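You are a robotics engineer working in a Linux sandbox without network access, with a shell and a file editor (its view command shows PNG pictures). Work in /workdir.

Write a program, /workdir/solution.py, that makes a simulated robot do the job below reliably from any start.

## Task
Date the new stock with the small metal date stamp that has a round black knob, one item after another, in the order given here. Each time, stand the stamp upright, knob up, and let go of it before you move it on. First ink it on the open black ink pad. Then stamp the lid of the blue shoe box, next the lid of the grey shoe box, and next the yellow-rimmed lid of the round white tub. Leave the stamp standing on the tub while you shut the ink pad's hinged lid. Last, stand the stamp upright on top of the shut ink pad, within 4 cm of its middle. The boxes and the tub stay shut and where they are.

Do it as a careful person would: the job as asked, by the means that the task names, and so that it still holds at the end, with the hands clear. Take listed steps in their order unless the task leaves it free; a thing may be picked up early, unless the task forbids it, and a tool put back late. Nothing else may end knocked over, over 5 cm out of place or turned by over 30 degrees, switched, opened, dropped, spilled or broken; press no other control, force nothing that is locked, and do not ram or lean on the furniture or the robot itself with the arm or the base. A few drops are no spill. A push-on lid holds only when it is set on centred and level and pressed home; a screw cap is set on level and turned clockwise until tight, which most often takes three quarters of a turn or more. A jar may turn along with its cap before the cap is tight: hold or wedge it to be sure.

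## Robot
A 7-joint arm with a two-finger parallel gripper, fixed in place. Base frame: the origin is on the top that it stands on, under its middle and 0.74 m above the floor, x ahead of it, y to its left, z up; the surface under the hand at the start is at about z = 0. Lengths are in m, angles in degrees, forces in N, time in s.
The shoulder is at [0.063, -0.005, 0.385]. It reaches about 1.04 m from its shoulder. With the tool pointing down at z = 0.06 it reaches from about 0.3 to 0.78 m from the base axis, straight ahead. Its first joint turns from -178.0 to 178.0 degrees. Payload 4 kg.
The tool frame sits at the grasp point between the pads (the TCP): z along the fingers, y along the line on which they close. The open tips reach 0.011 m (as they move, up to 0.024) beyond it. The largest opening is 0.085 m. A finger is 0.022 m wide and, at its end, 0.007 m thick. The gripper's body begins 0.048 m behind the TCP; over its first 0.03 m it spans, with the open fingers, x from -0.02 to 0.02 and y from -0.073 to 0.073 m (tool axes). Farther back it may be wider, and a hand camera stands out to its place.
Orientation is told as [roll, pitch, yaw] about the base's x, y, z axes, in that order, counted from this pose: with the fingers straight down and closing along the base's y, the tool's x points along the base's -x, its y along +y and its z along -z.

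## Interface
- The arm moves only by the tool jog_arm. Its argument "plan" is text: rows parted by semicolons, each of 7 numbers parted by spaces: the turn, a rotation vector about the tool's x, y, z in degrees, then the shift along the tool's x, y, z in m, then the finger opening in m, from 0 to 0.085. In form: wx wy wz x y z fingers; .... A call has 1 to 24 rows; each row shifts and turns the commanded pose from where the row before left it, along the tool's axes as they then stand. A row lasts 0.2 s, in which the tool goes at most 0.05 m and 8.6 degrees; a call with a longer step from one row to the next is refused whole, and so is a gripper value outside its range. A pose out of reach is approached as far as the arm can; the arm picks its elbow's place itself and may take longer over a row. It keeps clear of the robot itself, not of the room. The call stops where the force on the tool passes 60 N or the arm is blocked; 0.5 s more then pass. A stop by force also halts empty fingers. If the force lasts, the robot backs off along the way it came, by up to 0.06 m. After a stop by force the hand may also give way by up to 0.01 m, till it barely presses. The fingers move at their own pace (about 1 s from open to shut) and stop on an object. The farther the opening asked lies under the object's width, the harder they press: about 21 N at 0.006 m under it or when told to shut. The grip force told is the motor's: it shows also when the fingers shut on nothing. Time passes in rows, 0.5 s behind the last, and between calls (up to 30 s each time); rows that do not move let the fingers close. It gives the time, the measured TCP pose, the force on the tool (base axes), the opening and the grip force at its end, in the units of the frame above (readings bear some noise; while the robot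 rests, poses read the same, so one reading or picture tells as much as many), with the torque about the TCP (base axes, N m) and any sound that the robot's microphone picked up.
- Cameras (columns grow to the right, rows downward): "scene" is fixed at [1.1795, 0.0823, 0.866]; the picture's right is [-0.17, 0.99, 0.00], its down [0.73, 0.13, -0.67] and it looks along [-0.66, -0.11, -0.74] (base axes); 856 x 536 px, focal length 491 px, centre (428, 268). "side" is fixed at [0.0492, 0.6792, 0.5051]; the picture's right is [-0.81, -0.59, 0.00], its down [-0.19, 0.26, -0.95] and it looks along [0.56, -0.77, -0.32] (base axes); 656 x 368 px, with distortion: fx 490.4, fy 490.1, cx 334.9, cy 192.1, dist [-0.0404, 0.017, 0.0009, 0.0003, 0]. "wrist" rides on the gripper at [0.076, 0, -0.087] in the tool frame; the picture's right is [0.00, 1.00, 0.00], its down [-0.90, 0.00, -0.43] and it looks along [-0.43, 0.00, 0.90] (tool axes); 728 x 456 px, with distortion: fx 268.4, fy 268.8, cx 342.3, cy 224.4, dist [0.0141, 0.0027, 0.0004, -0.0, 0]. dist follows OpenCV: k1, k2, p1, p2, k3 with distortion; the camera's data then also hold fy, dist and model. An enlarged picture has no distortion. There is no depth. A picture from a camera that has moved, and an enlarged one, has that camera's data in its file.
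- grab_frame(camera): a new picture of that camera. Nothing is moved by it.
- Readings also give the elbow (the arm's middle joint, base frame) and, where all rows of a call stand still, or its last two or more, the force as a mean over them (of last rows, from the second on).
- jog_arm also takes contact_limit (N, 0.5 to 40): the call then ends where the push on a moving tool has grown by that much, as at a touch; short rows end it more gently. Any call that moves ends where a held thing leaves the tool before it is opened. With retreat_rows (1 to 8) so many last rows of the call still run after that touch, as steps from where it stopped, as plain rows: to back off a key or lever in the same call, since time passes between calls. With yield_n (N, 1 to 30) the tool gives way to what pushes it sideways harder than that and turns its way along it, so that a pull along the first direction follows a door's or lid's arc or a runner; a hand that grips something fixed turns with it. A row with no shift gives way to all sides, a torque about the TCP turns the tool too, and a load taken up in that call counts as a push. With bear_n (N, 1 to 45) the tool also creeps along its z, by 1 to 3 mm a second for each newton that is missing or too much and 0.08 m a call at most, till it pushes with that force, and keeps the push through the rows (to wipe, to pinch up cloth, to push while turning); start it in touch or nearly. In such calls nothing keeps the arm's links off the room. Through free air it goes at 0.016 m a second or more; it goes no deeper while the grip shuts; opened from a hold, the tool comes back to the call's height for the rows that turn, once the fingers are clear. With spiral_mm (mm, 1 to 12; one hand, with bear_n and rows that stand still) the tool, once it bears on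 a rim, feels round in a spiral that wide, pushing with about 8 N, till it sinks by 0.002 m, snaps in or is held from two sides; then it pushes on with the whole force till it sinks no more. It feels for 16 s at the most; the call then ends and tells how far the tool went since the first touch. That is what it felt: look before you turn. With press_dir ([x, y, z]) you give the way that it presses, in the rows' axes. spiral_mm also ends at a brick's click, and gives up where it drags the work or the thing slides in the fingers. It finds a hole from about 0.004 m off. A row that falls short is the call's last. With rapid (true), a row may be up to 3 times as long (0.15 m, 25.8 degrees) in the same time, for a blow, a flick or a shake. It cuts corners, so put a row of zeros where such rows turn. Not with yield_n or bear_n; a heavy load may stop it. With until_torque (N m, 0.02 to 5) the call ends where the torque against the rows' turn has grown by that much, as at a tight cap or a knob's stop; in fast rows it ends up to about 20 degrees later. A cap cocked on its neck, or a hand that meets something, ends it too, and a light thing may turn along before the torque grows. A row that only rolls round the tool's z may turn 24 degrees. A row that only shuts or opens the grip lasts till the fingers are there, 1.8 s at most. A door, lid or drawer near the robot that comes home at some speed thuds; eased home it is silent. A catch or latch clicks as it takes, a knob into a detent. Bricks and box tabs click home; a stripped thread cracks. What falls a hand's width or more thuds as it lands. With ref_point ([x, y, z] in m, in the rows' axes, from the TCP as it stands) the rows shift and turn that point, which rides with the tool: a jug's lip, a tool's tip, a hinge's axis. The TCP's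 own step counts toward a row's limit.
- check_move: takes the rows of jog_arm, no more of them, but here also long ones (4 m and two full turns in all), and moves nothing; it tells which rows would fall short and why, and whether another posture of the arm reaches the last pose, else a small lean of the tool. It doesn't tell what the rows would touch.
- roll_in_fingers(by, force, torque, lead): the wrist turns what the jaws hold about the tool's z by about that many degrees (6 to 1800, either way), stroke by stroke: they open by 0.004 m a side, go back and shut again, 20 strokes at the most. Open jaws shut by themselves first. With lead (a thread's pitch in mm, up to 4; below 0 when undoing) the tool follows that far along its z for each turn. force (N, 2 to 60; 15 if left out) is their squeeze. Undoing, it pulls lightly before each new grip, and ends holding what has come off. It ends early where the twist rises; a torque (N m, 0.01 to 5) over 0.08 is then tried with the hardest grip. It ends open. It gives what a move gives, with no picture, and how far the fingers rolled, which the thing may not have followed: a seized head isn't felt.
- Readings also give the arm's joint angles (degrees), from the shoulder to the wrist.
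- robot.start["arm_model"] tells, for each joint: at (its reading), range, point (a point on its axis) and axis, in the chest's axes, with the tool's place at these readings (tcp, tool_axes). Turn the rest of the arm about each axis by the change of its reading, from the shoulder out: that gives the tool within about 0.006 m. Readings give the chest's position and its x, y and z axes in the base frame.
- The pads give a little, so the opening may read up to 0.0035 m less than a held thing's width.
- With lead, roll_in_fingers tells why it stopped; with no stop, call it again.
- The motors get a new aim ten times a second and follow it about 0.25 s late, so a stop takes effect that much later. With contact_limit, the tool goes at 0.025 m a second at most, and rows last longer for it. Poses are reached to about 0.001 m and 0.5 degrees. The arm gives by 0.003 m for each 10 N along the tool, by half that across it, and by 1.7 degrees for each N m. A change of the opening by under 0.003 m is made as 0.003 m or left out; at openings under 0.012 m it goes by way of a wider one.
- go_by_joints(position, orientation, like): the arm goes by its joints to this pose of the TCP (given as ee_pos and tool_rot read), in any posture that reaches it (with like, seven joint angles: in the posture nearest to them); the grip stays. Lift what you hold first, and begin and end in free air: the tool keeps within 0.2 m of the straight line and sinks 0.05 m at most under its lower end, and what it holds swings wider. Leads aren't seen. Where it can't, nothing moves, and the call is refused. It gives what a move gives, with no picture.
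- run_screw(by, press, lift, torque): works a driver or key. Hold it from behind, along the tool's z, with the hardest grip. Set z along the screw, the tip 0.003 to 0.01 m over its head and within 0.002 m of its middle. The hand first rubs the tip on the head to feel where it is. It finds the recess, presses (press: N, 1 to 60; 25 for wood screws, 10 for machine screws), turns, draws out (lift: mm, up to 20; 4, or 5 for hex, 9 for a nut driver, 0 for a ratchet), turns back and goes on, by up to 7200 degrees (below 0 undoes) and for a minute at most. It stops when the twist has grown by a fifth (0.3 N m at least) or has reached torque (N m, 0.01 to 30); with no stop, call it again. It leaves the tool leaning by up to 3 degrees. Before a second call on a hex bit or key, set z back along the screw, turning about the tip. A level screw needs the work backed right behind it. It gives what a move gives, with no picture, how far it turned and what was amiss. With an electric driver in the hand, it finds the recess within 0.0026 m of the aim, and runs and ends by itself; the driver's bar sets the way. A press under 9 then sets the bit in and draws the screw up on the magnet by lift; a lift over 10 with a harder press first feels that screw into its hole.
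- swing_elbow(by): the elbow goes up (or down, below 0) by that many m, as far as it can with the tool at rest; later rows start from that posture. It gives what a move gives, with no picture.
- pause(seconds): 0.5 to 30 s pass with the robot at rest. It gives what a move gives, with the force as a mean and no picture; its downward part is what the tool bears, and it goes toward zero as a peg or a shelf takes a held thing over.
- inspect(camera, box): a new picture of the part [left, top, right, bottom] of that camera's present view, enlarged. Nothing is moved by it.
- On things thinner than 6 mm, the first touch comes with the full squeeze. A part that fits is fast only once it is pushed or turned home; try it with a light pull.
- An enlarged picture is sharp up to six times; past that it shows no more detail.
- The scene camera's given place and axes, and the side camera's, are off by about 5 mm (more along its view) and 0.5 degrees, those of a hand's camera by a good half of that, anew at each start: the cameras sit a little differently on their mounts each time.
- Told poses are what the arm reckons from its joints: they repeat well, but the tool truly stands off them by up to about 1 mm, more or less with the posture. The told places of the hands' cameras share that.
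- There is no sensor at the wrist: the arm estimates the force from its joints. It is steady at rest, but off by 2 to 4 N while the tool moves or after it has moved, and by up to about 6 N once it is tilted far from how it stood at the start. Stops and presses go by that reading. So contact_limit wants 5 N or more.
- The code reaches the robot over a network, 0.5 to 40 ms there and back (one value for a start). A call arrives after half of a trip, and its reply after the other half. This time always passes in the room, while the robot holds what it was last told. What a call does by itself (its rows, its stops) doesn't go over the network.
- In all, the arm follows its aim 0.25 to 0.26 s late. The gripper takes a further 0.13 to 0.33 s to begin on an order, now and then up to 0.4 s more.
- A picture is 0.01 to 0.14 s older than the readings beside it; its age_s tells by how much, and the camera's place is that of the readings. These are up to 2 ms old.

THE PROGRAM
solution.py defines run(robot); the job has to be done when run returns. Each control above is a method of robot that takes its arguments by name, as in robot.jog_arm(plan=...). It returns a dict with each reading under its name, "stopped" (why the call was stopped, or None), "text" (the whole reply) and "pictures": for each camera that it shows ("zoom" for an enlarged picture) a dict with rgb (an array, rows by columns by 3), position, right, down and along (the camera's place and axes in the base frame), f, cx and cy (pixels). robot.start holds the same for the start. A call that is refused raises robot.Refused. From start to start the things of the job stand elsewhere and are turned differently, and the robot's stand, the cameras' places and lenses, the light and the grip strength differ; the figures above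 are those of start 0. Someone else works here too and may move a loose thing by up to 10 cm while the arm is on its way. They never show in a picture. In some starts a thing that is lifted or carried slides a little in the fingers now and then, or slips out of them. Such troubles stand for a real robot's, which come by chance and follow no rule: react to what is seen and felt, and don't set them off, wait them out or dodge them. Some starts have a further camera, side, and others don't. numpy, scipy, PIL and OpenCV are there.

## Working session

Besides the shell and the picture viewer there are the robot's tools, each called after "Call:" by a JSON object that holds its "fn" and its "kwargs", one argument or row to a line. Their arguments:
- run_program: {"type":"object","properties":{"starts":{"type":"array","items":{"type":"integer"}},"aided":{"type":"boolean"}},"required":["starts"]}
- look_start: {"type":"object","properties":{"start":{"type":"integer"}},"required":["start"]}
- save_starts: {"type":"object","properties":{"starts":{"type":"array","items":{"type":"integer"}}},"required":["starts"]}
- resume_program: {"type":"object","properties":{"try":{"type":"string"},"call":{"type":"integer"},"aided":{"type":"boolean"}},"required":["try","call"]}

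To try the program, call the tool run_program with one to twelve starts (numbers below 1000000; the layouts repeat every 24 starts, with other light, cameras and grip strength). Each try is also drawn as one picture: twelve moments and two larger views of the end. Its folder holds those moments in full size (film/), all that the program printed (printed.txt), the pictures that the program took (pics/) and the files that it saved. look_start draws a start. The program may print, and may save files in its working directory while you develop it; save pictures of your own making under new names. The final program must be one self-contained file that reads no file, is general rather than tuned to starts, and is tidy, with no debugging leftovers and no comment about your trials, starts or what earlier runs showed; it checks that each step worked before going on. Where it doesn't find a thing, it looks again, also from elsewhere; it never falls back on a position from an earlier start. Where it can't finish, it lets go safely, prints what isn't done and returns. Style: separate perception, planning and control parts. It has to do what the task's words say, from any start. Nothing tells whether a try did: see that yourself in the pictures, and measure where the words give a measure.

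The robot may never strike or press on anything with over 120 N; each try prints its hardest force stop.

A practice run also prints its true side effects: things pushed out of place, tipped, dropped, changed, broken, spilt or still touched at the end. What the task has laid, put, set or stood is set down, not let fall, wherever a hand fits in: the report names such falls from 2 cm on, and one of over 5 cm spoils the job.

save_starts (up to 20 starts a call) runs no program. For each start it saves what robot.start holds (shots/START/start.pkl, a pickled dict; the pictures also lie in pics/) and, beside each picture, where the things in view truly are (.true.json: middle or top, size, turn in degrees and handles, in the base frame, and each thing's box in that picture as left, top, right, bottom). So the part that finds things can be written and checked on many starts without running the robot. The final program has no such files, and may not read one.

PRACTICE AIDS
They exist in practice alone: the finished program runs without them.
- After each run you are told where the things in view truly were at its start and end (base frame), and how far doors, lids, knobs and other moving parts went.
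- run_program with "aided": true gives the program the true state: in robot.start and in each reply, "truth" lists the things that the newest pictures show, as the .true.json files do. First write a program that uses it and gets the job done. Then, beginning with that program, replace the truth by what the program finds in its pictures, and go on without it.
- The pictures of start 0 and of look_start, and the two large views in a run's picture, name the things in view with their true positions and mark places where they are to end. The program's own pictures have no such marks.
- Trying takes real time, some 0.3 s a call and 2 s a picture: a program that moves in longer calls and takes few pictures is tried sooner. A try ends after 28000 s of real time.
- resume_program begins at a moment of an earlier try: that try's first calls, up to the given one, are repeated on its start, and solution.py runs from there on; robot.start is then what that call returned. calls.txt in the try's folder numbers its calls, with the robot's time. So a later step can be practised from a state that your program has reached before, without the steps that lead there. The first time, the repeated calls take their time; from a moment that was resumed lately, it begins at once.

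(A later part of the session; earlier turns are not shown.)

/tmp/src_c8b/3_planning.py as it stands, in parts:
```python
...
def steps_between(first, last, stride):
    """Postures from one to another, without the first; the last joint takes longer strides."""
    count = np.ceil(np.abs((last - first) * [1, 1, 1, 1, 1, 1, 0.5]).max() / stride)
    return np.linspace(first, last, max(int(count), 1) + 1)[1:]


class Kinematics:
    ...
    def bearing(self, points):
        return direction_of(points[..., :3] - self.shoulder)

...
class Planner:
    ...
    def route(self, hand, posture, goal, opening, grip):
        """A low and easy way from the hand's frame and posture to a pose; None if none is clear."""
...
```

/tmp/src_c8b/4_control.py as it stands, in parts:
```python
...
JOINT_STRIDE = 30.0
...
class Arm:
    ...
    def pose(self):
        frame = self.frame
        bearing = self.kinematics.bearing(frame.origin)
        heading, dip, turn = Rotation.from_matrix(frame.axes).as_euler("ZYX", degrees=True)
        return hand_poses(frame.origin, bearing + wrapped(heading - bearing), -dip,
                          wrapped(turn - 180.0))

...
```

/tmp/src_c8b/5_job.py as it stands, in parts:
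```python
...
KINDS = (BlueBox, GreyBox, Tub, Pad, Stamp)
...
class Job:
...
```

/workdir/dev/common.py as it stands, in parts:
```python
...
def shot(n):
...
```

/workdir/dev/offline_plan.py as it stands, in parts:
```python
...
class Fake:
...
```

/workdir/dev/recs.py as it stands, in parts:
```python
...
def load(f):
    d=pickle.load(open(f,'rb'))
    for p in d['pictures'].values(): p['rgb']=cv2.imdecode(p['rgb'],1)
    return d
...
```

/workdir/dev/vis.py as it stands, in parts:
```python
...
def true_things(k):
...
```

View /workdir/dev/s.png

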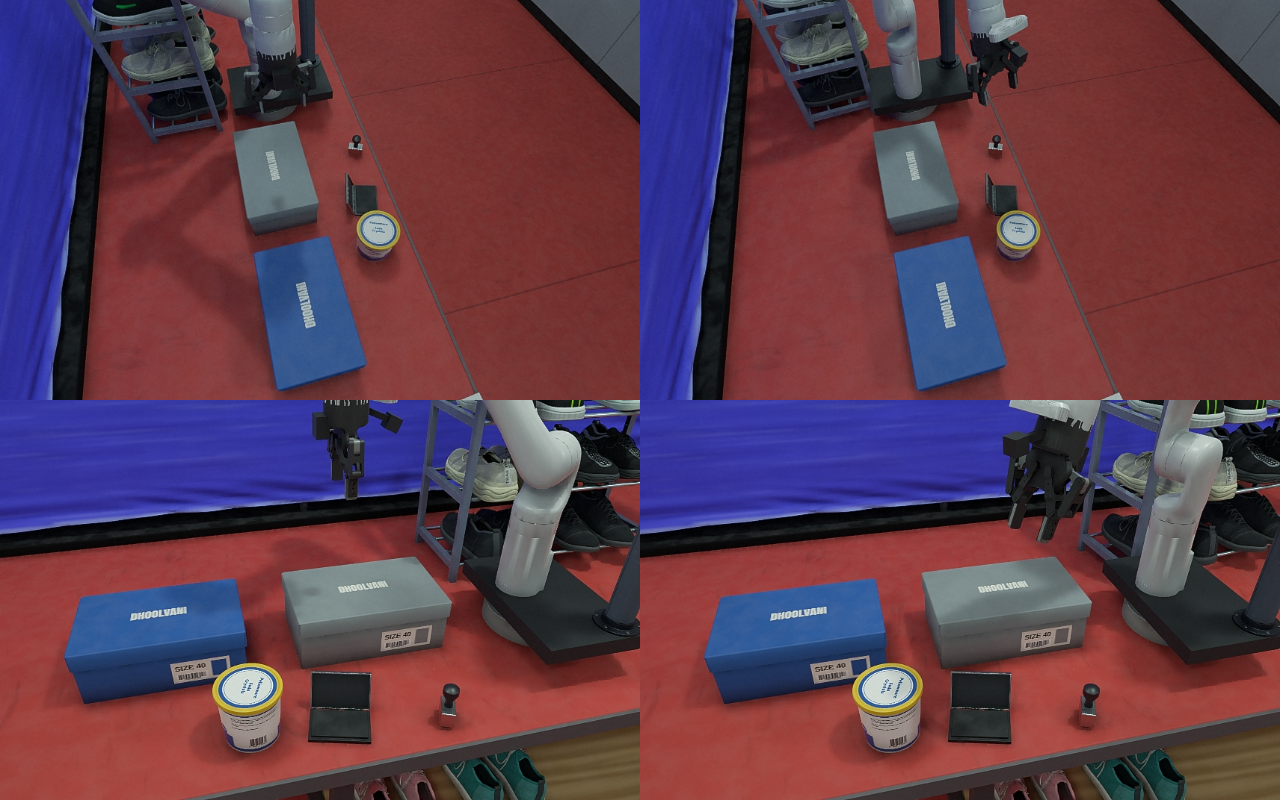

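Call:
{"fn": "save_starts", "kwargs": {
  "starts": [78,102,1200,54,7777]
}}

```text
shots/78: start.pkl, pics/000_scene.true.json, pics/000_wrist.true.json, pics/000_side.true.json
shots/102: start.pkl, pics/000_scene.true.json, pics/000_wrist.true.json, pics/000_side.true.json
shots/1200: start.pkl, pics/000_scene.true.json, pics/000_wrist.true.json, pics/000_side.true.json
shots/54: start.pkl, pics/000_scene.true.json, pics/000_wrist.true.json, pics/000_side.true.json
shots/7777: start.pkl, pics/000_scene.true.json, pics/000_wrist.true.json, pics/000_side.true.json
```

```bash
cd /workdir; cat > dev/first.py <<'E'
import sys; A=sys.argv[1:]
src=open('dev/offline_plan.py').read().split("if __name__")[0]; exec(src)
for n in map(int,A):
    s,k=shot(n); j=Job(Fake(s)); T=true_things(k)
    err=[round(1000*np.linalg.norm(j.things[k].origin-T[k].origin)) if k in j.things else None for k in KINDS]
    arm=j.arm; print(n,'err',err,'ee',s['ee_pos'],s['tool_rot'],'q',np.round(s['joint angles']).astype(int).tolist(),'elbow',s['elbow'])
    places=[t.origin for t in j.things.values() if not isinstance(t,Box)]
    home=j.planner.home(j.kinematics.bearing(np.mean(places or [arm.pose[:3]],axis=0)))
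    r=j.planner.route(arm.frame,arm.posture,home,arm.opening,None)
    print('    ',r and (round(r.rise,3),r.first.round().tolist(),r.last.round().tolist(),[p.round().tolist() for p in steps_between(r.first,r.last,JOINT_STRIDE)][:1]))
E
OMP_NUM_THREADS=1 python3 dev/first.py 78 102 54 6 1200 7777; python3 - <<'E'
import pickle,numpy as np
for n in range(24):
    s=pickle.load(open(f'/workdir/shots/{n}/start.pkl','rb')); print(n,np.round(s['ee_pos'],2).tolist(),np.round(s['tool_rot']).tolist(),np.round(s['joint angles']).astype(int).tolist(),np.round(s['elbow'],2).tolist())
E
```

```text
78 err [9, 6, 7, 2, 4] ee [0.4595, -0.0042, 0.4045] [-0.1, 0.0, 0.0] q [128, -50, 76, 93, 48, 99, 130] elbow [0.2631, -0.243, 0.662]
     (np.float64(0.0), [-1.0, 13.0, -0.0, 92.0, 0.0, 75.0, -180.0], [25.0, 4.0, 0.0, 111.0, 0.0, 45.0, -0.0], [[8.0, 10.0, 0.0, 98.0, 0.0, 65.0, -120.0]])
102 err [8, 2, 5, 12, 8] ee [0.4599, -0.0072, 0.3706] [0.1, -0.1, 0.0] q [125, -43, 87, 98, 43, 86, 137] elbow [0.2319, -0.2241, 0.6971]
     (np.float64(0.0), [-1.0, 15.0, -0.0, 96.0, -0.0, 69.0, -179.0], [25.0, 4.0, 0.0, 111.0, 0.0, 45.0, -0.0], [[8.0, 11.0, 0.0, 101.0, -0.0, 61.0, -119.0]])
54 err [15, 18, 3, 6, 1] ee [0.272, 0.3339, 0.3889] [0.0, 0.0, 0.0] q [53, 13, -5, 94, 1, 72, 121] elbow [0.122, 0.0749, 0.7941]
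     (np.float64(0.0), [58.0, 13.0, 0.0, 95.0, -0.0, 72.0, 122.0], [25.0, 4.0, 0.0, 111.0, 0.0, 45.0, -0.0], [[47.0, 10.0, 0.0, 100.0, 0.0, 63.0, 82.0]])
6 err [1, 7, 4, 7, 2] ee [0.3076, 0.3415, 0.4098] [-0.1, 0.0, 0.0] q [52, 16, -3, 87, 1, 77, 125] elbow [0.1371, 0.0879, 0.7891]
     (np.float64(0.0), [54.0, 16.0, 0.0, 87.0, 0.0, 77.0, 126.0], [25.0, 4.0, 0.0, 111.0, 0.0, 45.0, -0.0], [[45.0, 12.0, 0.0, 95.0, 0.0, 66.0, 84.0]])
1200 err [8, 13, 6, 11, 516] ee [0.5075, -0.1926, 0.3155] [0.0, 0.0, -0.2] q [0, 31, 37, 87, -20, 69, -140] elbow [0.282, -0.0069, 0.742]
     (np.float64(0.0), [-23.0, 28.0, -0.0, 86.0, -0.0, 66.0, -157.0], [8.0, 4.0, 0.0, 111.0, 0.0, 45.0, -0.0], [[-13.0, 20.0, 0.0, 94.0, 0.0, 59.0, -105.0]])
7777 err [1, 8, 1, 1, 1] ee [0.5186, -0.1617, 0.3623] [0.0, 0.0, -0.1] q [8, 30, 45, 82, -22, 77, -142] elbow [0.2751, 0.0231, 0.7458]
     (np.float64(0.0), [-19.0, 26.0, -0.0, 81.0, -0.0, 73.0, -161.0], [6.0, 4.0, 0.0, 111.0, 0.0, 45.0, -0.0], [[-11.0, 19.0, 0.0, 91.0, 0.0, 64.0, -107.0]])
0 [0.4, 0.29, 0.41] [0.0, 0.0, 0.0] [32, 20, -13, 82, 4, 78, 135] [0.18, 0.07, 0.78]
1 [0.53, -0.1, 0.38] [0.0, 0.0, -0.0] [13, 28, 40, 79, -18, 79, -153] [0.26, 0.04, 0.76]
2 [0.08, 0.45, 0.37] [0.0, 0.0, 0.0] [85, 22, -4, 87, 2, 72, 91] [0.08, 0.15, 0.78]
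3 [0.31, -0.35, 0.33] [-0.0, 0.0, 0.0] [-51, 20, 4, 96, -1, 64, -125] [0.15, -0.12, 0.78]
4 [0.45, 0.24, 0.37] [0.0, 0.0, -0.0] [-5, 34, -62, 84, 30, 80, 122] [0.29, -0.03, 0.74]
5 [0.46, 0.03, 0.39] [-0.0, -0.0, 0.0] [-40, 25, -64, 92, 23, 78, 153] [0.19, -0.12, 0.77]
6 [0.31, 0.34, 0.41] [-0.0, 0.0, 0.0] [52, 16, -3, 87, 1, 77, 125] [0.14, 0.09, 0.79]
7 [0.33, 0.39, 0.36] [0.0, 0.0, 0.0] [51, 26, -6, 83, 3, 72, 123] [0.18, 0.14, 0.76]
8 [0.46, -0.29, 0.36] [0.0, -0.0, -0.0] [-21, 28, 25, 80, -12, 75, -134] [0.24, -0.08, 0.76]
9 [0.46, 0.05, 0.4] [-0.0, 0.0, 0.0] [-36, 25, -64, 91, 23, 78, 149] [0.19, -0.11, 0.77]
10 [0.46, -0.29, 0.38] [0.0, 0.0, 0.0] [-22, 27, 24, 78, -11, 77, -134] [0.24, -0.08, 0.76]
11 [0.53, 0.17, 0.34] [0.0, 0.0, -0.0] [-5, 35, -43, 79, 24, 75, 141] [0.3, -0.03, 0.73]
12 [0.51, 0.02, 0.41] [0.0, 0.0, -0.0] [-35, 33, -65, 80, 30, 86, 151] [0.24, -0.14, 0.74]
13 [0.54, 0.06, 0.34] [0.0, 0.0, -0.0] [-24, 37, -54, 83, 31, 75, 147] [0.29, -0.11, 0.72]
14 [0.4, -0.29, 0.42] [-0.0, 0.0, 0.0] [-35, 19, 9, 82, -3, 80, -136] [0.17, -0.08, 0.78]
15 [0.45, 0.11, 0.38] [0.0, 0.0, -0.0] [-27, 27, -64, 93, 25, 76, 140] [0.22, -0.09, 0.76]
16 [0.43, -0.14, 0.4] [0.0, 0.0, 0.0] [20, 16, 54, 94, -13, 76, -144] [0.18, 0.03, 0.79]
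17 [0.44, 0.33, 0.36] [0.0, -0.0, -0.0] [36, 29, -8, 77, 4, 74, 136] [0.23, 0.11, 0.75]
18 [0.44, 0.31, 0.37] [-0.0, 0.0, -0.0] [33, 28, -9, 78, 4, 75, 137] [0.23, 0.1, 0.76]
19 [0.52, -0.15, 0.31] [0.0, 0.0, 0.0] [9, 33, 45, 88, -24, 69, -140] [0.29, 0.03, 0.73]
20 [0.44, -0.32, 0.38] [0.0, -0.0, 0.0] [-31, 27, 16, 76, -7, 78, -133] [0.22, -0.1, 0.76]
21 [0.43, 0.17, 0.39] [0.0, 0.0, 0.0] [-11, 21, -49, 92, 16, 75, 140] [0.2, -0.04, 0.78]
22 [0.32, -0.33, 0.37] [0.0, 0.0, -0.0] [-49, 17, 4, 93, -1, 69, -127] [0.14, -0.1, 0.79]
23 [0.1, 0.45, 0.34] [0.0, 0.0, 0.0] [80, 23, -6, 90, 3, 67, 93] [0.09, 0.16, 0.77]
```

Call:
{"fn": "save_starts", "kwargs": {
  "starts": [200,201,202,203,204,205,206,207,208,209,210,211,212,213,214,215,216,217,218,219]
}}

```text
shots/200: start.pkl, pics/000_scene.true.json, pics/000_wrist.true.json, pics/000_side.true.json
shots/201: start.pkl, pics/000_scene.true.json, pics/000_wrist.true.json, pics/000_side.true.json
shots/202: start.pkl, pics/000_scene.true.json, pics/000_wrist.true.json, pics/000_side.true.json
shots/203: start.pkl, pics/000_scene.true.json, pics/000_wrist.true.json, pics/000_side.true.json
shots/204: start.pkl, pics/000_scene.true.json, pics/000_wrist.true.json, pics/000_side.true.json
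shots/205: start.pkl, pics/000_scene.true.json, pics/000_wrist.true.json, pics/000_side.true.json
shots/206: start.pkl, pics/000_scene.true.json, pics/000_wrist.true.json, pics/000_side.true.json
shots/207: start.pkl, pics/000_scene.true.json, pics/000_wrist.true.json, pics/000_side.true.json
shots/208: start.pkl, pics/000_scene.true.json, pics/000_wrist.true.json, pics/000_side.true.json
shots/209: start.pkl, pics/000_scene.true.json, pics/000_wrist.true.json, pics/000_side.true.json
shots/210: start.pkl, pics/000_scene.true.json, pics/000_wrist.true.json, pics/000_side.true.json
shots/211: start.pkl, pics/000_scene.true.json, pics/000_wrist.true.json, pics/000_side.true.json
shots/212: start.pkl, pics/000_scene.true.json, pics/000_wrist.true.json, pics/000_side.true.json
shots/213: start.pkl, pics/000_scene.true.json, pics/000_wrist.true.json, pics/000_side.true.json
shots/214: start.pkl, pics/000_scene.true.json, pics/000_wrist.true.json, pics/000_side.true.json
shots/215: start.pkl, pics/000_scene.true.json, pics/000_wrist.true.json, pics/000_side.true.json
shots/216: start.pkl, pics/000_scene.true.json, pics/000_wrist.true.json, pics/000_side.true.json
shots/217: start.pkl, pics/000_scene.true.json, pics/000_wrist.true.json, pics/000_side.true.json
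shots/218: start.pkl, pics/000_scene.true.json, pics/000_wrist.true.json, pics/000_side.true.json
shots/219: start.pkl, pics/000_scene.true.json, pics/000_wrist.true.json, pics/000_side.true.json
```

Call:
{"fn": "save_starts", "kwargs": {
  "starts": [220,221,222,223,224,225,226,227,228,229,230,231,232,233,234,235,236,237,238,239]
}}

```text
shots/220: start.pkl, pics/000_scene.true.json, pics/000_wrist.true.json, pics/000_side.true.json
shots/221: start.pkl, pics/000_scene.true.json, pics/000_wrist.true.json, pics/000_side.true.json
shots/222: start.pkl, pics/000_scene.true.json, pics/000_wrist.true.json, pics/000_side.true.json
shots/223: start.pkl, pics/000_scene.true.json, pics/000_wrist.true.json, pics/000_side.true.json
shots/224: start.pkl, pics/000_scene.true.json, pics/000_wrist.true.json, pics/000_side.true.json
shots/225: start.pkl, pics/000_scene.true.json, pics/000_wrist.true.json, pics/000_side.true.json
shots/226: start.pkl, pics/000_scene.true.json, pics/000_wrist.true.json, pics/000_side.true.json
shots/227: start.pkl, pics/000_scene.true.json, pics/000_wrist.true.json, pics/000_side.true.json
shots/228: start.pkl, pics/000_scene.true.json, pics/000_wrist.true.json, pics/000_side.true.json
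shots/229: start.pkl, pics/000_scene.true.json, pics/000_wrist.true.json, pics/000_side.true.json
shots/230: start.pkl, pics/000_scene.true.json, pics/000_wrist.true.json, pics/000_side.true.json
shots/231: start.pkl, pics/000_scene.true.json, pics/000_wrist.true.json, pics/000_side.true.json
shots/232: start.pkl, pics/000_scene.true.json, pics/000_wrist.true.json, pics/000_side.true.json
shots/233: start.pkl, pics/000_scene.true.json, pics/000_wrist.true.json, pics/000_side.true.json
shots/234: start.pkl, pics/000_scene.true.json, pics/000_wrist.true.json, pics/000_side.true.json
shots/235: start.pkl, pics/000_scene.true.json, pics/000_wrist.true.json, pics/000_side.true.json
shots/236: start.pkl, pics/000_scene.true.json, pics/000_wrist.true.json, pics/000_side.true.json
shots/237: start.pkl, pics/000_scene.true.json, pics/000_wrist.true.json, pics/000_side.true.json
shots/238: start.pkl, pics/000_scene.true.json, pics/000_wrist.true.json, pics/000_side.true.json
shots/239: start.pkl, pics/000_scene.true.json, pics/000_wrist.true.json, pics/000_side.true.json
```

Call:
{"fn": "save_starts", "kwargs": {
  "starts": [240,241,242,243,244,245,246,247,248,249,250,251,252,253,254,255,256,257,258,259]
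}}

```text
shots/240: start.pkl, pics/000_scene.true.json, pics/000_wrist.true.json, pics/000_side.true.json
shots/241: start.pkl, pics/000_scene.true.json, pics/000_wrist.true.json, pics/000_side.true.json
shots/242: start.pkl, pics/000_scene.true.json, pics/000_wrist.true.json, pics/000_side.true.json
shots/243: start.pkl, pics/000_scene.true.json, pics/000_wrist.true.json, pics/000_side.true.json
shots/244: start.pkl, pics/000_scene.true.json, pics/000_wrist.true.json, pics/000_side.true.json
shots/245: start.pkl, pics/000_scene.true.json, pics/000_wrist.true.json, pics/000_side.true.json
shots/246: start.pkl, pics/000_scene.true.json, pics/000_wrist.true.json, pics/000_side.true.json
shots/247: start.pkl, pics/000_scene.true.json, pics/000_wrist.true.json, pics/000_side.true.json
shots/248: start.pkl, pics/000_scene.true.json, pics/000_wrist.true.json, pics/000_side.true.json
shots/249: start.pkl, pics/000_scene.true.json, pics/000_wrist.true.json, pics/000_side.true.json
shots/250: start.pkl, pics/000_scene.true.json, pics/000_wrist.true.json, pics/000_side.true.json
shots/251: start.pkl, pics/000_scene.true.json, pics/000_wrist.true.json, pics/000_side.true.json
shots/252: start.pkl, pics/000_scene.true.json, pics/000_wrist.true.json, pics/000_side.true.json
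shots/253: start.pkl, pics/000_scene.true.json, pics/000_wrist.true.json, pics/000_side.true.json
shots/254: start.pkl, pics/000_scene.true.json, pics/000_wrist.true.json, pics/000_side.true.json
shots/255: start.pkl, pics/000_scene.true.json, pics/000_wrist.true.json, pics/000_side.true.json
shots/256: start.pkl, pics/000_scene.true.json, pics/000_wrist.true.json, pics/000_side.true.json
shots/257: start.pkl, pics/000_scene.true.json, pics/000_wrist.true.json, pics/000_side.true.json
shots/258: start.pkl, pics/000_scene.true.json, pics/000_wrist.true.json, pics/000_side.true.json
shots/259: start.pkl, pics/000_scene.true.json, pics/000_wrist.true.json, pics/000_side.true.json
```

Call:
{"fn": "save_starts", "kwargs": {
  "starts": [260,261,262,263,264,265,266,267,268,269,270,271,272,273,274,275,276,277,278,279]
}}

```text
shots/260: start.pkl, pics/000_scene.true.json, pics/000_wrist.true.json, pics/000_side.true.json
shots/261: start.pkl, pics/000_scene.true.json, pics/000_wrist.true.json, pics/000_side.true.json
shots/262: start.pkl, pics/000_scene.true.json, pics/000_wrist.true.json, pics/000_side.true.json
shots/263: start.pkl, pics/000_scene.true.json, pics/000_wrist.true.json, pics/000_side.true.json
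shots/264: start.pkl, pics/000_scene.true.json, pics/000_wrist.true.json, pics/000_side.true.json
shots/265: start.pkl, pics/000_scene.true.json, pics/000_wrist.true.json, pics/000_side.true.json
shots/266: start.pkl, pics/000_scene.true.json, pics/000_wrist.true.json, pics/000_side.true.json
shots/267: start.pkl, pics/000_scene.true.json, pics/000_wrist.true.json, pics/000_side.true.json
shots/268: start.pkl, pics/000_scene.true.json, pics/000_wrist.true.json, pics/000_side.true.json
shots/269: start.pkl, pics/000_scene.true.json, pics/000_wrist.true.json, pics/000_side.true.json
shots/270: start.pkl, pics/000_scene.true.json, pics/000_wrist.true.json, pics/000_side.true.json
shots/271: start.pkl, pics/000_scene.true.json, pics/000_wrist.true.json, pics/000_side.true.json
shots/272: start.pkl, pics/000_scene.true.json, pics/000_wrist.true.json, pics/000_side.true.json
shots/273: start.pkl, pics/000_scene.true.json, pics/000_wrist.true.json, pics/000_side.true.json
shots/274: start.pkl, pics/000_scene.true.json, pics/000_wrist.true.json, pics/000_side.true.json
shots/275: start.pkl, pics/000_scene.true.json, pics/000_wrist.true.json, pics/000_side.true.json
shots/276: start.pkl, pics/000_scene.true.json, pics/000_wrist.true.json, pics/000_side.true.json
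shots/277: start.pkl, pics/000_scene.true.json, pics/000_wrist.true.json, pics/000_side.true.json
shots/278: start.pkl, pics/000_scene.true.json, pics/000_wrist.true.json, pics/000_side.true.json
shots/279: start.pkl, pics/000_scene.true.json, pics/000_wrist.true.json, pics/000_side.true.json
```

Call:
{"fn": "save_starts", "kwargs": {
  "starts": [280,281,282,283,284,285,286,287,288,289,290,291,292,293,294,295,296,297,298,299]
}}

```text
shots/280: start.pkl, pics/000_scene.true.json, pics/000_wrist.true.json, pics/000_side.true.json
shots/281: start.pkl, pics/000_scene.true.json, pics/000_wrist.true.json, pics/000_side.true.json
shots/282: start.pkl, pics/000_scene.true.json, pics/000_wrist.true.json, pics/000_side.true.json
shots/283: start.pkl, pics/000_scene.true.json, pics/000_wrist.true.json, pics/000_side.true.json
shots/284: start.pkl, pics/000_scene.true.json, pics/000_wrist.true.json, pics/000_side.true.json
shots/285: start.pkl, pics/000_scene.true.json, pics/000_wrist.true.json, pics/000_side.true.json
shots/286: start.pkl, pics/000_scene.true.json, pics/000_wrist.true.json, pics/000_side.true.json
shots/287: start.pkl, pics/000_scene.true.json, pics/000_wrist.true.json, pics/000_side.true.json
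shots/288: start.pkl, pics/000_scene.true.json, pics/000_wrist.true.json, pics/000_side.true.json
shots/289: start.pkl, pics/000_scene.true.json, pics/000_wrist.true.json, pics/000_side.true.json
shots/290: start.pkl, pics/000_scene.true.json, pics/000_wrist.true.json, pics/000_side.true.json
shots/291: start.pkl, pics/000_scene.true.json, pics/000_wrist.true.json, pics/000_side.true.json
shots/292: start.pkl, pics/000_scene.true.json, pics/000_wrist.true.json, pics/000_side.true.json
shots/293: start.pkl, pics/000_scene.true.json, pics/000_wrist.true.json, pics/000_side.true.json
shots/294: start.pkl, pics/000_scene.true.json, pics/000_wrist.true.json, pics/000_side.true.json
shots/295: start.pkl, pics/000_scene.true.json, pics/000_wrist.true.json, pics/000_side.true.json
shots/296: start.pkl, pics/000_scene.true.json, pics/000_wrist.true.json, pics/000_side.true.json
shots/297: start.pkl, pics/000_scene.true.json, pics/000_wrist.true.json, pics/000_side.true.json
shots/298: start.pkl, pics/000_scene.true.json, pics/000_wrist.true.json, pics/000_side.true.json
shots/299: start.pkl, pics/000_scene.true.json, pics/000_wrist.true.json, pics/000_side.true.json
```

```bash
cd /workdir; cat > dev/disc.py <<'E'
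import sys; A=sys.argv[1:]
src=open('dev/offline_plan.py').read().split("if __name__")[0]; exec(src)
for n in (range(int(A[1]),int(A[2])) if A[0]=='r' else map(int,A)):
    s,k=shot(n); j=Job(Fake(s))
    try: T=true_things(k)
    except Exception as e: print(n,'notruth',e); continue
    err=[round(1000*np.linalg.norm(j.things[k].origin-T[k].origin)) if k in j.things and k in T else -1 for k in KINDS]
    q=np.round(s['joint angles']).astype(int)
    bad=max(err)>35 or min(err)<0; odd=q[1]<10 or abs(q[2])>66 or q[3]<0 or q[5]<0
    print(n,'BAD' if bad else '', 'ODD' if odd else '',err,q.tolist(),np.round(s['ee_pos'],2).tolist(),[(k.label,j.things[k].origin.round(2).tolist()) for k,e in zip(KINDS,err) if e>35],list(s['pictures']),flush=True)
E
export OMP_NUM_THREADS=1; (python3 dev/disc.py r 200 250 > /tmp/da.txt 2>&1 &); python3 dev/disc.py r 250 300 > /tmp/db.txt 2>&1; sleep 20; python3 dev/disc.py 1200; cat /tmp/da.txt /tmp/db.txt | wc -l; grep -h "BAD\|ODD\|notruth\|Error" /tmp/da.txt /tmp/db.txt; python3 -c "
import pickle; print(pickle.load(open('shots/78/start.pkl','rb'))['arm_model'])"
```

```text
1200 BAD  [8, 13, 6, 11, 516] [0, 31, 37, 87, -20, 69, -140] [0.51, -0.19, 0.32] [('stamp', [-0.18, -0.08, 0.02])] ['scene', 'wrist', 'side']
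100
206  ODD [10, 10, 11, 17, 1] [127, -51, 74, 94, 50, 100, 130] [0.46, -0.01, 0.4] [] ['scene', 'wrist', 'side']
220  ODD [10, 11, 10, 15, 2] [-32, 24, -67, 95, 23, 76, 141] [0.43, 0.1, 0.39] [] ['scene', 'wrist', 'side']
223  ODD [3, 2, 1, 2, 2] [57, 40, 95, 101, -40, 85, -136] [0.45, 0.01, 0.36] [] ['scene', 'wrist', 'side']
232  ODD [12, 10, 13, 6, 4] [-34, 30, -76, 88, 29, 85, 137] [0.45, 0.1, 0.42] [] ['scene', 'wrist', 'side']
237 BAD  [13, 8, 12, 14, -1] [18, 33, 51, 86, -26, 73, -144] [0.53, -0.1, 0.33] [] ['scene', 'wrist', 'side']
240  ODD [30, 20, 24, 21, 18] [-41, 36, -67, 85, 33, 81, 153] [0.51, -0.02, 0.37] [] ['scene', 'wrist', 'side']
241  ODD [10, 9, 8, 3, 2] [51, 38, 98, 102, -37, 86, -127] [0.43, -0.05, 0.38] [] ['scene', 'wrist', 'side']
261  ODD [2, 17, 17, 15, 1] [127, -44, 84, 96, 43, 90, 134] [0.46, 0.01, 0.39] [] ['scene', 'wrist', 'side']
263 BAD  [6, 2, 8, 4, 390] [24, 29, 46, 79, -21, 81, -158] [0.54, -0.03, 0.39] [('stamp', [0.65, 0.39, 0.02])] ['scene', 'wrist', 'side']
272  ODD [11, 2, 10, 7, 7] [-43, 43, -80, 88, 42, 85, 142] [0.5, -0.0, 0.36] [] ['scene', 'wrist', 'side']
280 BAD  [4, 2, 4, 3, -1] [-10, 28, 30, 82, -14, 73, -139] [0.49, -0.23, 0.35] [] ['scene', 'wrist', 'side']
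284 BAD  [4, 5, 4, 5, -1] [-35, 43, -63, 86, 39, 75, 148] [0.54, -0.0, 0.31] [] ['scene', 'wrist', 'side']
290 BAD  [4, 2, 17, 11, -1] [30, 33, 48, 87, -25, 71, -158] [0.54, 0.01, 0.32] [] ['scene', 'wrist', 'side']
296  ODD [8, 2, 5, 8, 2] [-34, 42, -92, 90, 42, 92, 122] [0.45, 0.11, 0.41] [] ['scene', 'wrist', 'side']
{'at': [127.96, -49.6, 75.84, 93.2, 48.33, 98.67, 130.29], 'range': [[-175.0, 175.0], [-126.0, 126.0], [-175.0, 175.0], [2.0, 145.0], [-175.0, 175.0], [-117.0, 117.0], [-175.0, 175.0]], 'point': [[0.06, 0.0, -0.1283], [0.0642, 0.0033, 0.0], [0.1678, -0.1191, 0.1364], [0.2627, -0.2432, 0.2774], [0.3923, -0.0839, 0.3134], [0.4599, -0.0039, 0.3292], [0.4597, -0.0039, 0.1618]], 'axis': [[0.0, 0.0, 1.0], [-0.7884, -0.6152, 0.0], [-0.4685, 0.6004, -0.6481], [-0.5795, 0.3449, 0.7384], [-0.6397, -0.7539, -0.1498], [-0.7625, 0.647, -0.0003], [0.0004, 0.0009, 1.0]], 'slides': [False, False, False, False, False, False, False], 'tcp': [0.4597, -0.0041, 0.0197], 'tool_axes': [[-1.0, 0.0005, 0.0004], [0.0005, 1.0, -0.0009], [-0.0004, -0.0009, -1.0]]}
```

```bash
cd /workdir && ls && wc -l src/*.py && cat src/1_basics.py
```

```text
__pycache__
dev
pics
runs
shots
solution.py
src
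start0
  356 src/1_basics.py
  236 src/2a_engine.py
  383 src/2b_search.py
  655 src/3_planning.py
  156 src/4_control.py
  359 src/5_job.py
 2145 total
"""Ink a date stamp, stamp two shoe boxes and a tub, shut the ink pad, park the stamp on it.

The parts, in this order: shapes, perception, planning, control, and the job itself.
Lengths are in m and angles in degrees. A hand pose is an array (x, y, z, heading, lean, bank):
the fingers lean from straight down toward the heading, which is also the side of the hand
that its camera is on, and the bank tips the line on which they close out of the level.
"""
import itertools
from contextlib import suppress
from copy import copy
from dataclasses import dataclass, field, replace
from functools import cached_property, lru_cache

import cv2
import numpy as np
from scipy import ndimage
from scipy.spatial import ConvexHull
from scipy.spatial.transform import Rotation

# ======================================================================================
# Shapes
# ======================================================================================

UP = np.array([0.0, 0.0, 1.0])

STAMP_HEIGHT = 0.081
STAMP_BODY = ((-0.024, -0.013, 0.004), (0.024, 0.013, 0.036))
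KNOB_HEIGHT = 0.070
KNOB_RADIUS = 0.015

PAD_HALF = (0.055, 0.036)
PAD_TRAY_TOP = 0.008
PAD_FELT_TOP = 0.013
PAD_HINGE = np.array([0.0, 0.036, 0.008])
LID_THICKNESS = 0.008

BOX_HALF = (0.160, 0.100)
BOX_TOP = 0.120
TUB_RADIUS = 0.059
TUB_TOP = 0.111

HAND_CAMERA = np.array([0.076, 0.0, -0.087])
ROBOT_STAND = ((-0.07, -0.13, 0.0), (0.14, 0.245, 0.105))


class Unfinished(Exception):
    """A step of the job cannot be done."""


class Setback(Exception):
    """A move did not go as planned; the step can be taken up again."""


def wrapped(angle):
    return (np.asarray(angle) + 180.0) % 360.0 - 180.0


def unit(vectors):
    return vectors / np.maximum(np.linalg.norm(vectors, axis=-1, keepdims=True), 1e-12)


def turned(axis, angle):
    """Rotation matrices about the 'x', 'y' or 'z' axis, for one angle or an array of them."""
    cos, sin = np.cos(np.radians(angle)), np.sin(np.radians(angle))
    i = "xyz".index(axis)
    j, k = (i + 1) % 3, (i + 2) % 3
    matrix = np.zeros(np.shape(angle) + (3, 3))
    matrix[..., i, i] = 1.0
    matrix[..., j, j] = matrix[..., k, k] = cos
    matrix[..., k, j], matrix[..., j, k] = sin, -sin
    return matrix


def direction_of(vector):
    return np.degrees(np.arctan2(vector[..., 1], vector[..., 0]))


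def level_distance(first, second):
    return np.linalg.norm(first[..., :2] - second[..., :2], axis=-1)


def grid_points(xs, ys, z):
    return np.stack(np.meshgrid(xs, ys, [z], indexing="ij"), axis=-1)[:, :, 0]


def corners(low, high):
    return np.array(list(itertools.product(*zip(low, high))))


def hand_poses(points, heading=0.0, lean=0.0, bank=0.0):
    """One hand pose or an array of them, from parts that broadcast together."""
    return np.stack(np.broadcast_arrays(*np.moveaxis(points, -1, 0), heading, lean, bank), axis=-1)


def listed(poses):
    return poses.reshape(-1, 6)


def hand_axes(poses):
    """The tool's x, y and z axes, as columns, of one hand pose or an array of them."""
    return (turned("z", poses[..., 3]) @ turned("y", -poses[..., 4])
            @ turned("x", 180.0 + poses[..., 5]))


def shifted(poses, shift):
    result = np.array(poses, float)
    result[..., :3] += shift
    return result


def backed_off(poses, distance):
    return shifted(poses, -distance * hand_axes(poses)[..., 2])


def finger_reach(opening):
    """How far the fingertips stand out beyond the grasp point."""
    return float(np.interp(opening, [0.0, 0.03, 0.06, 0.085], [0.024, 0.022, 0.018, 0.011]))


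def hand_parts(opening):
    """The hand as convex parts in the tool frame, the two fingers first."""
    gap, tip = opening / 2, finger_reach(opening)
    finger = np.vstack([corners((-0.011, gap, tip - 0.039), (0.011, gap + 0.007, tip)),
                        corners((-0.008, gap, tip - 0.039), (0.008, gap + 0.014, tip - 0.007))])
    links = np.vstack([corners((-0.020, gap, tip - 0.052), (0.020, gap + 0.030, tip - 0.038)),
                       corners((-0.020, 0.008, -0.088), (0.020, 0.060 + 0.3 * gap, -0.066))])
    palm = corners((-0.020, -0.042, -0.100), (0.020, 0.042, -0.048))
    plug = corners((-0.058, -0.018, -0.122), (-0.030, 0.018, -0.082))
    camera = corners((0.062, -0.015, -0.118), (0.098, 0.015, -0.082))
    sensor = corners((0.030, -0.046, -0.170), (0.076, 0.046, -0.142))
    ring = turned("z", np.arange(0, 360, 45)) @ [0.046, 0.0, 0.0]
    barrel = np.vstack([0.9 * ring - 0.100 * UP, ring - 0.340 * UP])
    mirror = np.array([1.0, -1.0, 1.0])
    return [finger, finger * mirror, links, links * mirror, palm, plug, camera, sensor, barrel]


class Mesh:
    """A convex part: its face planes, and short pieces of its edges."""

    def __init__(self, vertices, spacing):
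        hull = ConvexHull(vertices)
        self.planes = np.unique(hull.equations.round(6), axis=0)
        pieces = []
        for face, (simplex, neighbours) in enumerate(zip(hull.simplices, hull.neighbors)):
            for opposite, other in enumerate(neighbours):
                normals = hull.equations[[face, other], :3]
                if other > face and normals[0] @ normals[1] < 0.9999:
                    start, end = vertices[np.delete(simplex, opposite)]
                    count = int(np.ceil(np.linalg.norm(end - start) / spacing))
                    step = (end - start) / count
                    pieces += [(start + (i + 0.5) * step, step, *normals) for i in range(count)]
        self.vertices = vertices
        self.points, self.steps, *self.normals = np.array(pieces).transpose(1, 0, 2)
        self.sharp = (self.normals[0] * self.normals[1]).sum(axis=1) < 0.5

    def edges_seen_from(self, eye):
        first, second = (((eye - self.points) * normal).sum(axis=1) > 0
                         for normal in self.normals)
        seen = (first != second) | (first & self.sharp)
        return self.points[seen], self.steps[seen]

    def hides(self, eye, points):
        """Which of the points the part hides from the eye."""
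        height = self.planes[:, :3] @ eye + self.planes[:, 3] + 0.0003
        slope = (points - eye) @ self.planes[:, :3].T
        crossing = -height / np.where(np.abs(slope) < 1e-12, 1e-12, slope)
        entry = np.where(slope < 0, crossing, 0.0).max(axis=1)
        return entry < np.where(slope >= 0, crossing, 1.0).min(axis=1).clip(max=1.0)


def skin_of(parts, spacing):
    """Points on the corners and edges of convex parts."""
    points = np.vstack([*parts, *(Mesh(part, spacing).points for part in parts)])
    return points[np.unique(np.round(points / 0.005), axis=0, return_index=True)[1]]


STAMP_SKIN = skin_of([corners(*STAMP_BODY), corners((-0.021, -0.006, 0.0), (0.021, 0.006, 0.004)),
                      corners((-0.007, -0.007, 0.036), (0.007, 0.007, STAMP_HEIGHT))], 0.012)
STAMP_SKIN = np.vstack([STAMP_SKIN,
                        turned("z", np.arange(0, 360, 30)) @ [KNOB_RADIUS, 0.0, KNOB_HEIGHT]])


@dataclass(frozen=True)
class Solid:
    """A block that the hand keeps clear of; `rounding` rounds its upright edges."""
    origin: np.ndarray
    axes: np.ndarray
    low: tuple
    high: tuple
    rounding: float = 0.0

    def distance(self, points):
        low, high = np.array(self.low), np.array(self.high)
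        beyond = np.abs((points - self.origin) @ self.axes - (low + high) / 2) - (high - low) / 2
        flat = beyond[..., :2] + self.rounding
        sideways = (np.linalg.norm(np.maximum(flat, 0), axis=-1)
                    + np.minimum(flat.max(axis=-1), 0) - self.rounding)
        upward = beyond[..., 2]
        return (np.hypot(np.maximum(sideways, 0), np.maximum(upward, 0))
                + np.minimum(np.maximum(sideways, upward), 0))

    def shrunk(self, by):
        by = np.minimum(by, np.subtract(self.high, self.low) / 2)
        return replace(self, low=self.low + by, high=self.high - by,
                       rounding=max(self.rounding - by[0], 0.0))


def gaps(points, solids):
    """How far each point is from the table and the solids."""
    return np.min([points[..., 2], *(solid.distance(points) for solid in solids)], axis=0)


@dataclass(frozen=True)
class Thing:
    """Where a thing is: the middle of its foot and its axes."""
    origin: np.ndarray
    axes: np.ndarray = field(default_factory=lambda: np.eye(3))

    def point(self, local):
        return self.origin + np.asarray(local) @ self.axes.T

    def local(self, points):
        return (points - self.origin) @ self.axes

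    def placed_in(self, frame):
        return replace(self, origin=frame.point(self.origin), axes=frame.axes @ self.axes)

    def relative_to(self, frame):
        return replace(self, origin=frame.local(self.origin), axes=frame.axes.T @ self.axes)

    def moved(self, shift):
        return replace(self, origin=self.origin + shift)

    def block(self, low, high, rounding=0.0):
        return Solid(self.origin, self.axes, low, high, rounding)


def frame_of(poses):
    return Thing(poses[..., :3], hand_axes(poses))


def tool_frame(reading):
    turn = Rotation.from_euler("xyz", reading["tool_rot"], degrees=True).as_matrix()
    return Thing(np.array(reading["ee_pos"]), turn @ np.diag([-1.0, 1.0, -1.0]))


def solids_of(things):
    return [solid for thing in things for solid in thing.solids()]


def level_under(points, things):
    """The height of the surface on which something would rest at each point."""
    level = np.zeros(points.shape[:-1])
    for thing in things:
        inside = thing.solids()[0].distance(points * [1.0, 1.0, 0.0] + 0.006 * UP) < -0.005
        level = np.where(inside, thing.top, level)
    return level


class Fingers(Thing):
    """The pads of the wide open fingers, in the tool frame."""


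class Target(Thing):
    """A thing to stand the stamp on. `top` is its height, `leeway` how far from its middle the
    stamp may be aimed, and `face` the half axes of the oval in which it has to stand."""

    def bears(self, stamp):
        foot = self.local(stamp.origin)
        return (stamp.upright and abs(foot[2] - self.top) < 0.005
                and np.linalg.norm(foot[:2] / self.face) < 1.0)


class Box(Target):
    top = BOX_TOP
    leeway = 0.06
    face = (0.135, 0.080)

    def solids(self):
        return [self.block((-BOX_HALF[0], -BOX_HALF[1], 0.0), (*BOX_HALF, BOX_TOP))]


class BlueBox(Box):
    label = "blue box"


class GreyBox(Box):
    label = "grey box"


class Tub(Target):
    label = "tub"
    top = TUB_TOP
    leeway = 0.02
    face = (0.040, 0.040)

    def solids(self):
        radius = TUB_RADIUS
        return [self.block((-radius, -radius, 0.0), (radius, radius, TUB_TOP), radius)]


@dataclass(frozen=True)
class Pad(Target):
    """The ink pad, hinged along its +y edge; `lid_angle` is 0 when it is shut."""
    lid_angle: float = 0.0
    label = "ink pad"
    face = (0.032, 0.024)

    @property
    def shut(self):
        return self.lid_angle < 15.0

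    @property
    def top(self):
        return PAD_TRAY_TOP + LID_THICKNESS if self.shut else PAD_FELT_TOP

    @property
    def leeway(self):
        return 0.012 if self.shut else 0.004

    def lid(self):
        """The lid's frame: on the hinge, -y toward its free edge, z out of its outer face."""
        return Thing(self.point(PAD_HINGE), self.axes @ turned("x", -self.lid_angle))

    def solids(self):
        length, width = PAD_HALF
        return [self.block((-length, -width, 0.0), (length, width, PAD_FELT_TOP)),
                self.lid().block((-length, -2 * width, 0.0), (length, 0.0, LID_THICKNESS))]


class Stamp(Thing):
    label = "stamp"

    @property
    def knob(self):
        return self.point(KNOB_HEIGHT * UP)

    @property
    def body(self):
        return self.point(np.mean(STAMP_BODY, axis=0))

    @property
    def tilt(self):
        return float(np.degrees(np.arccos(np.clip(self.axes[2, 2], -1.0, 1.0))))

    @property
    def upright(self):
        return self.tilt < 6.0

    def solids(self):
        low, high = STAMP_BODY
        radius = KNOB_RADIUS
        return [self.block((*low[:2], 0.0), high),
                self.block((-radius, -radius, high[2]), (radius, radius, STAMP_HEIGHT), radius)]
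```

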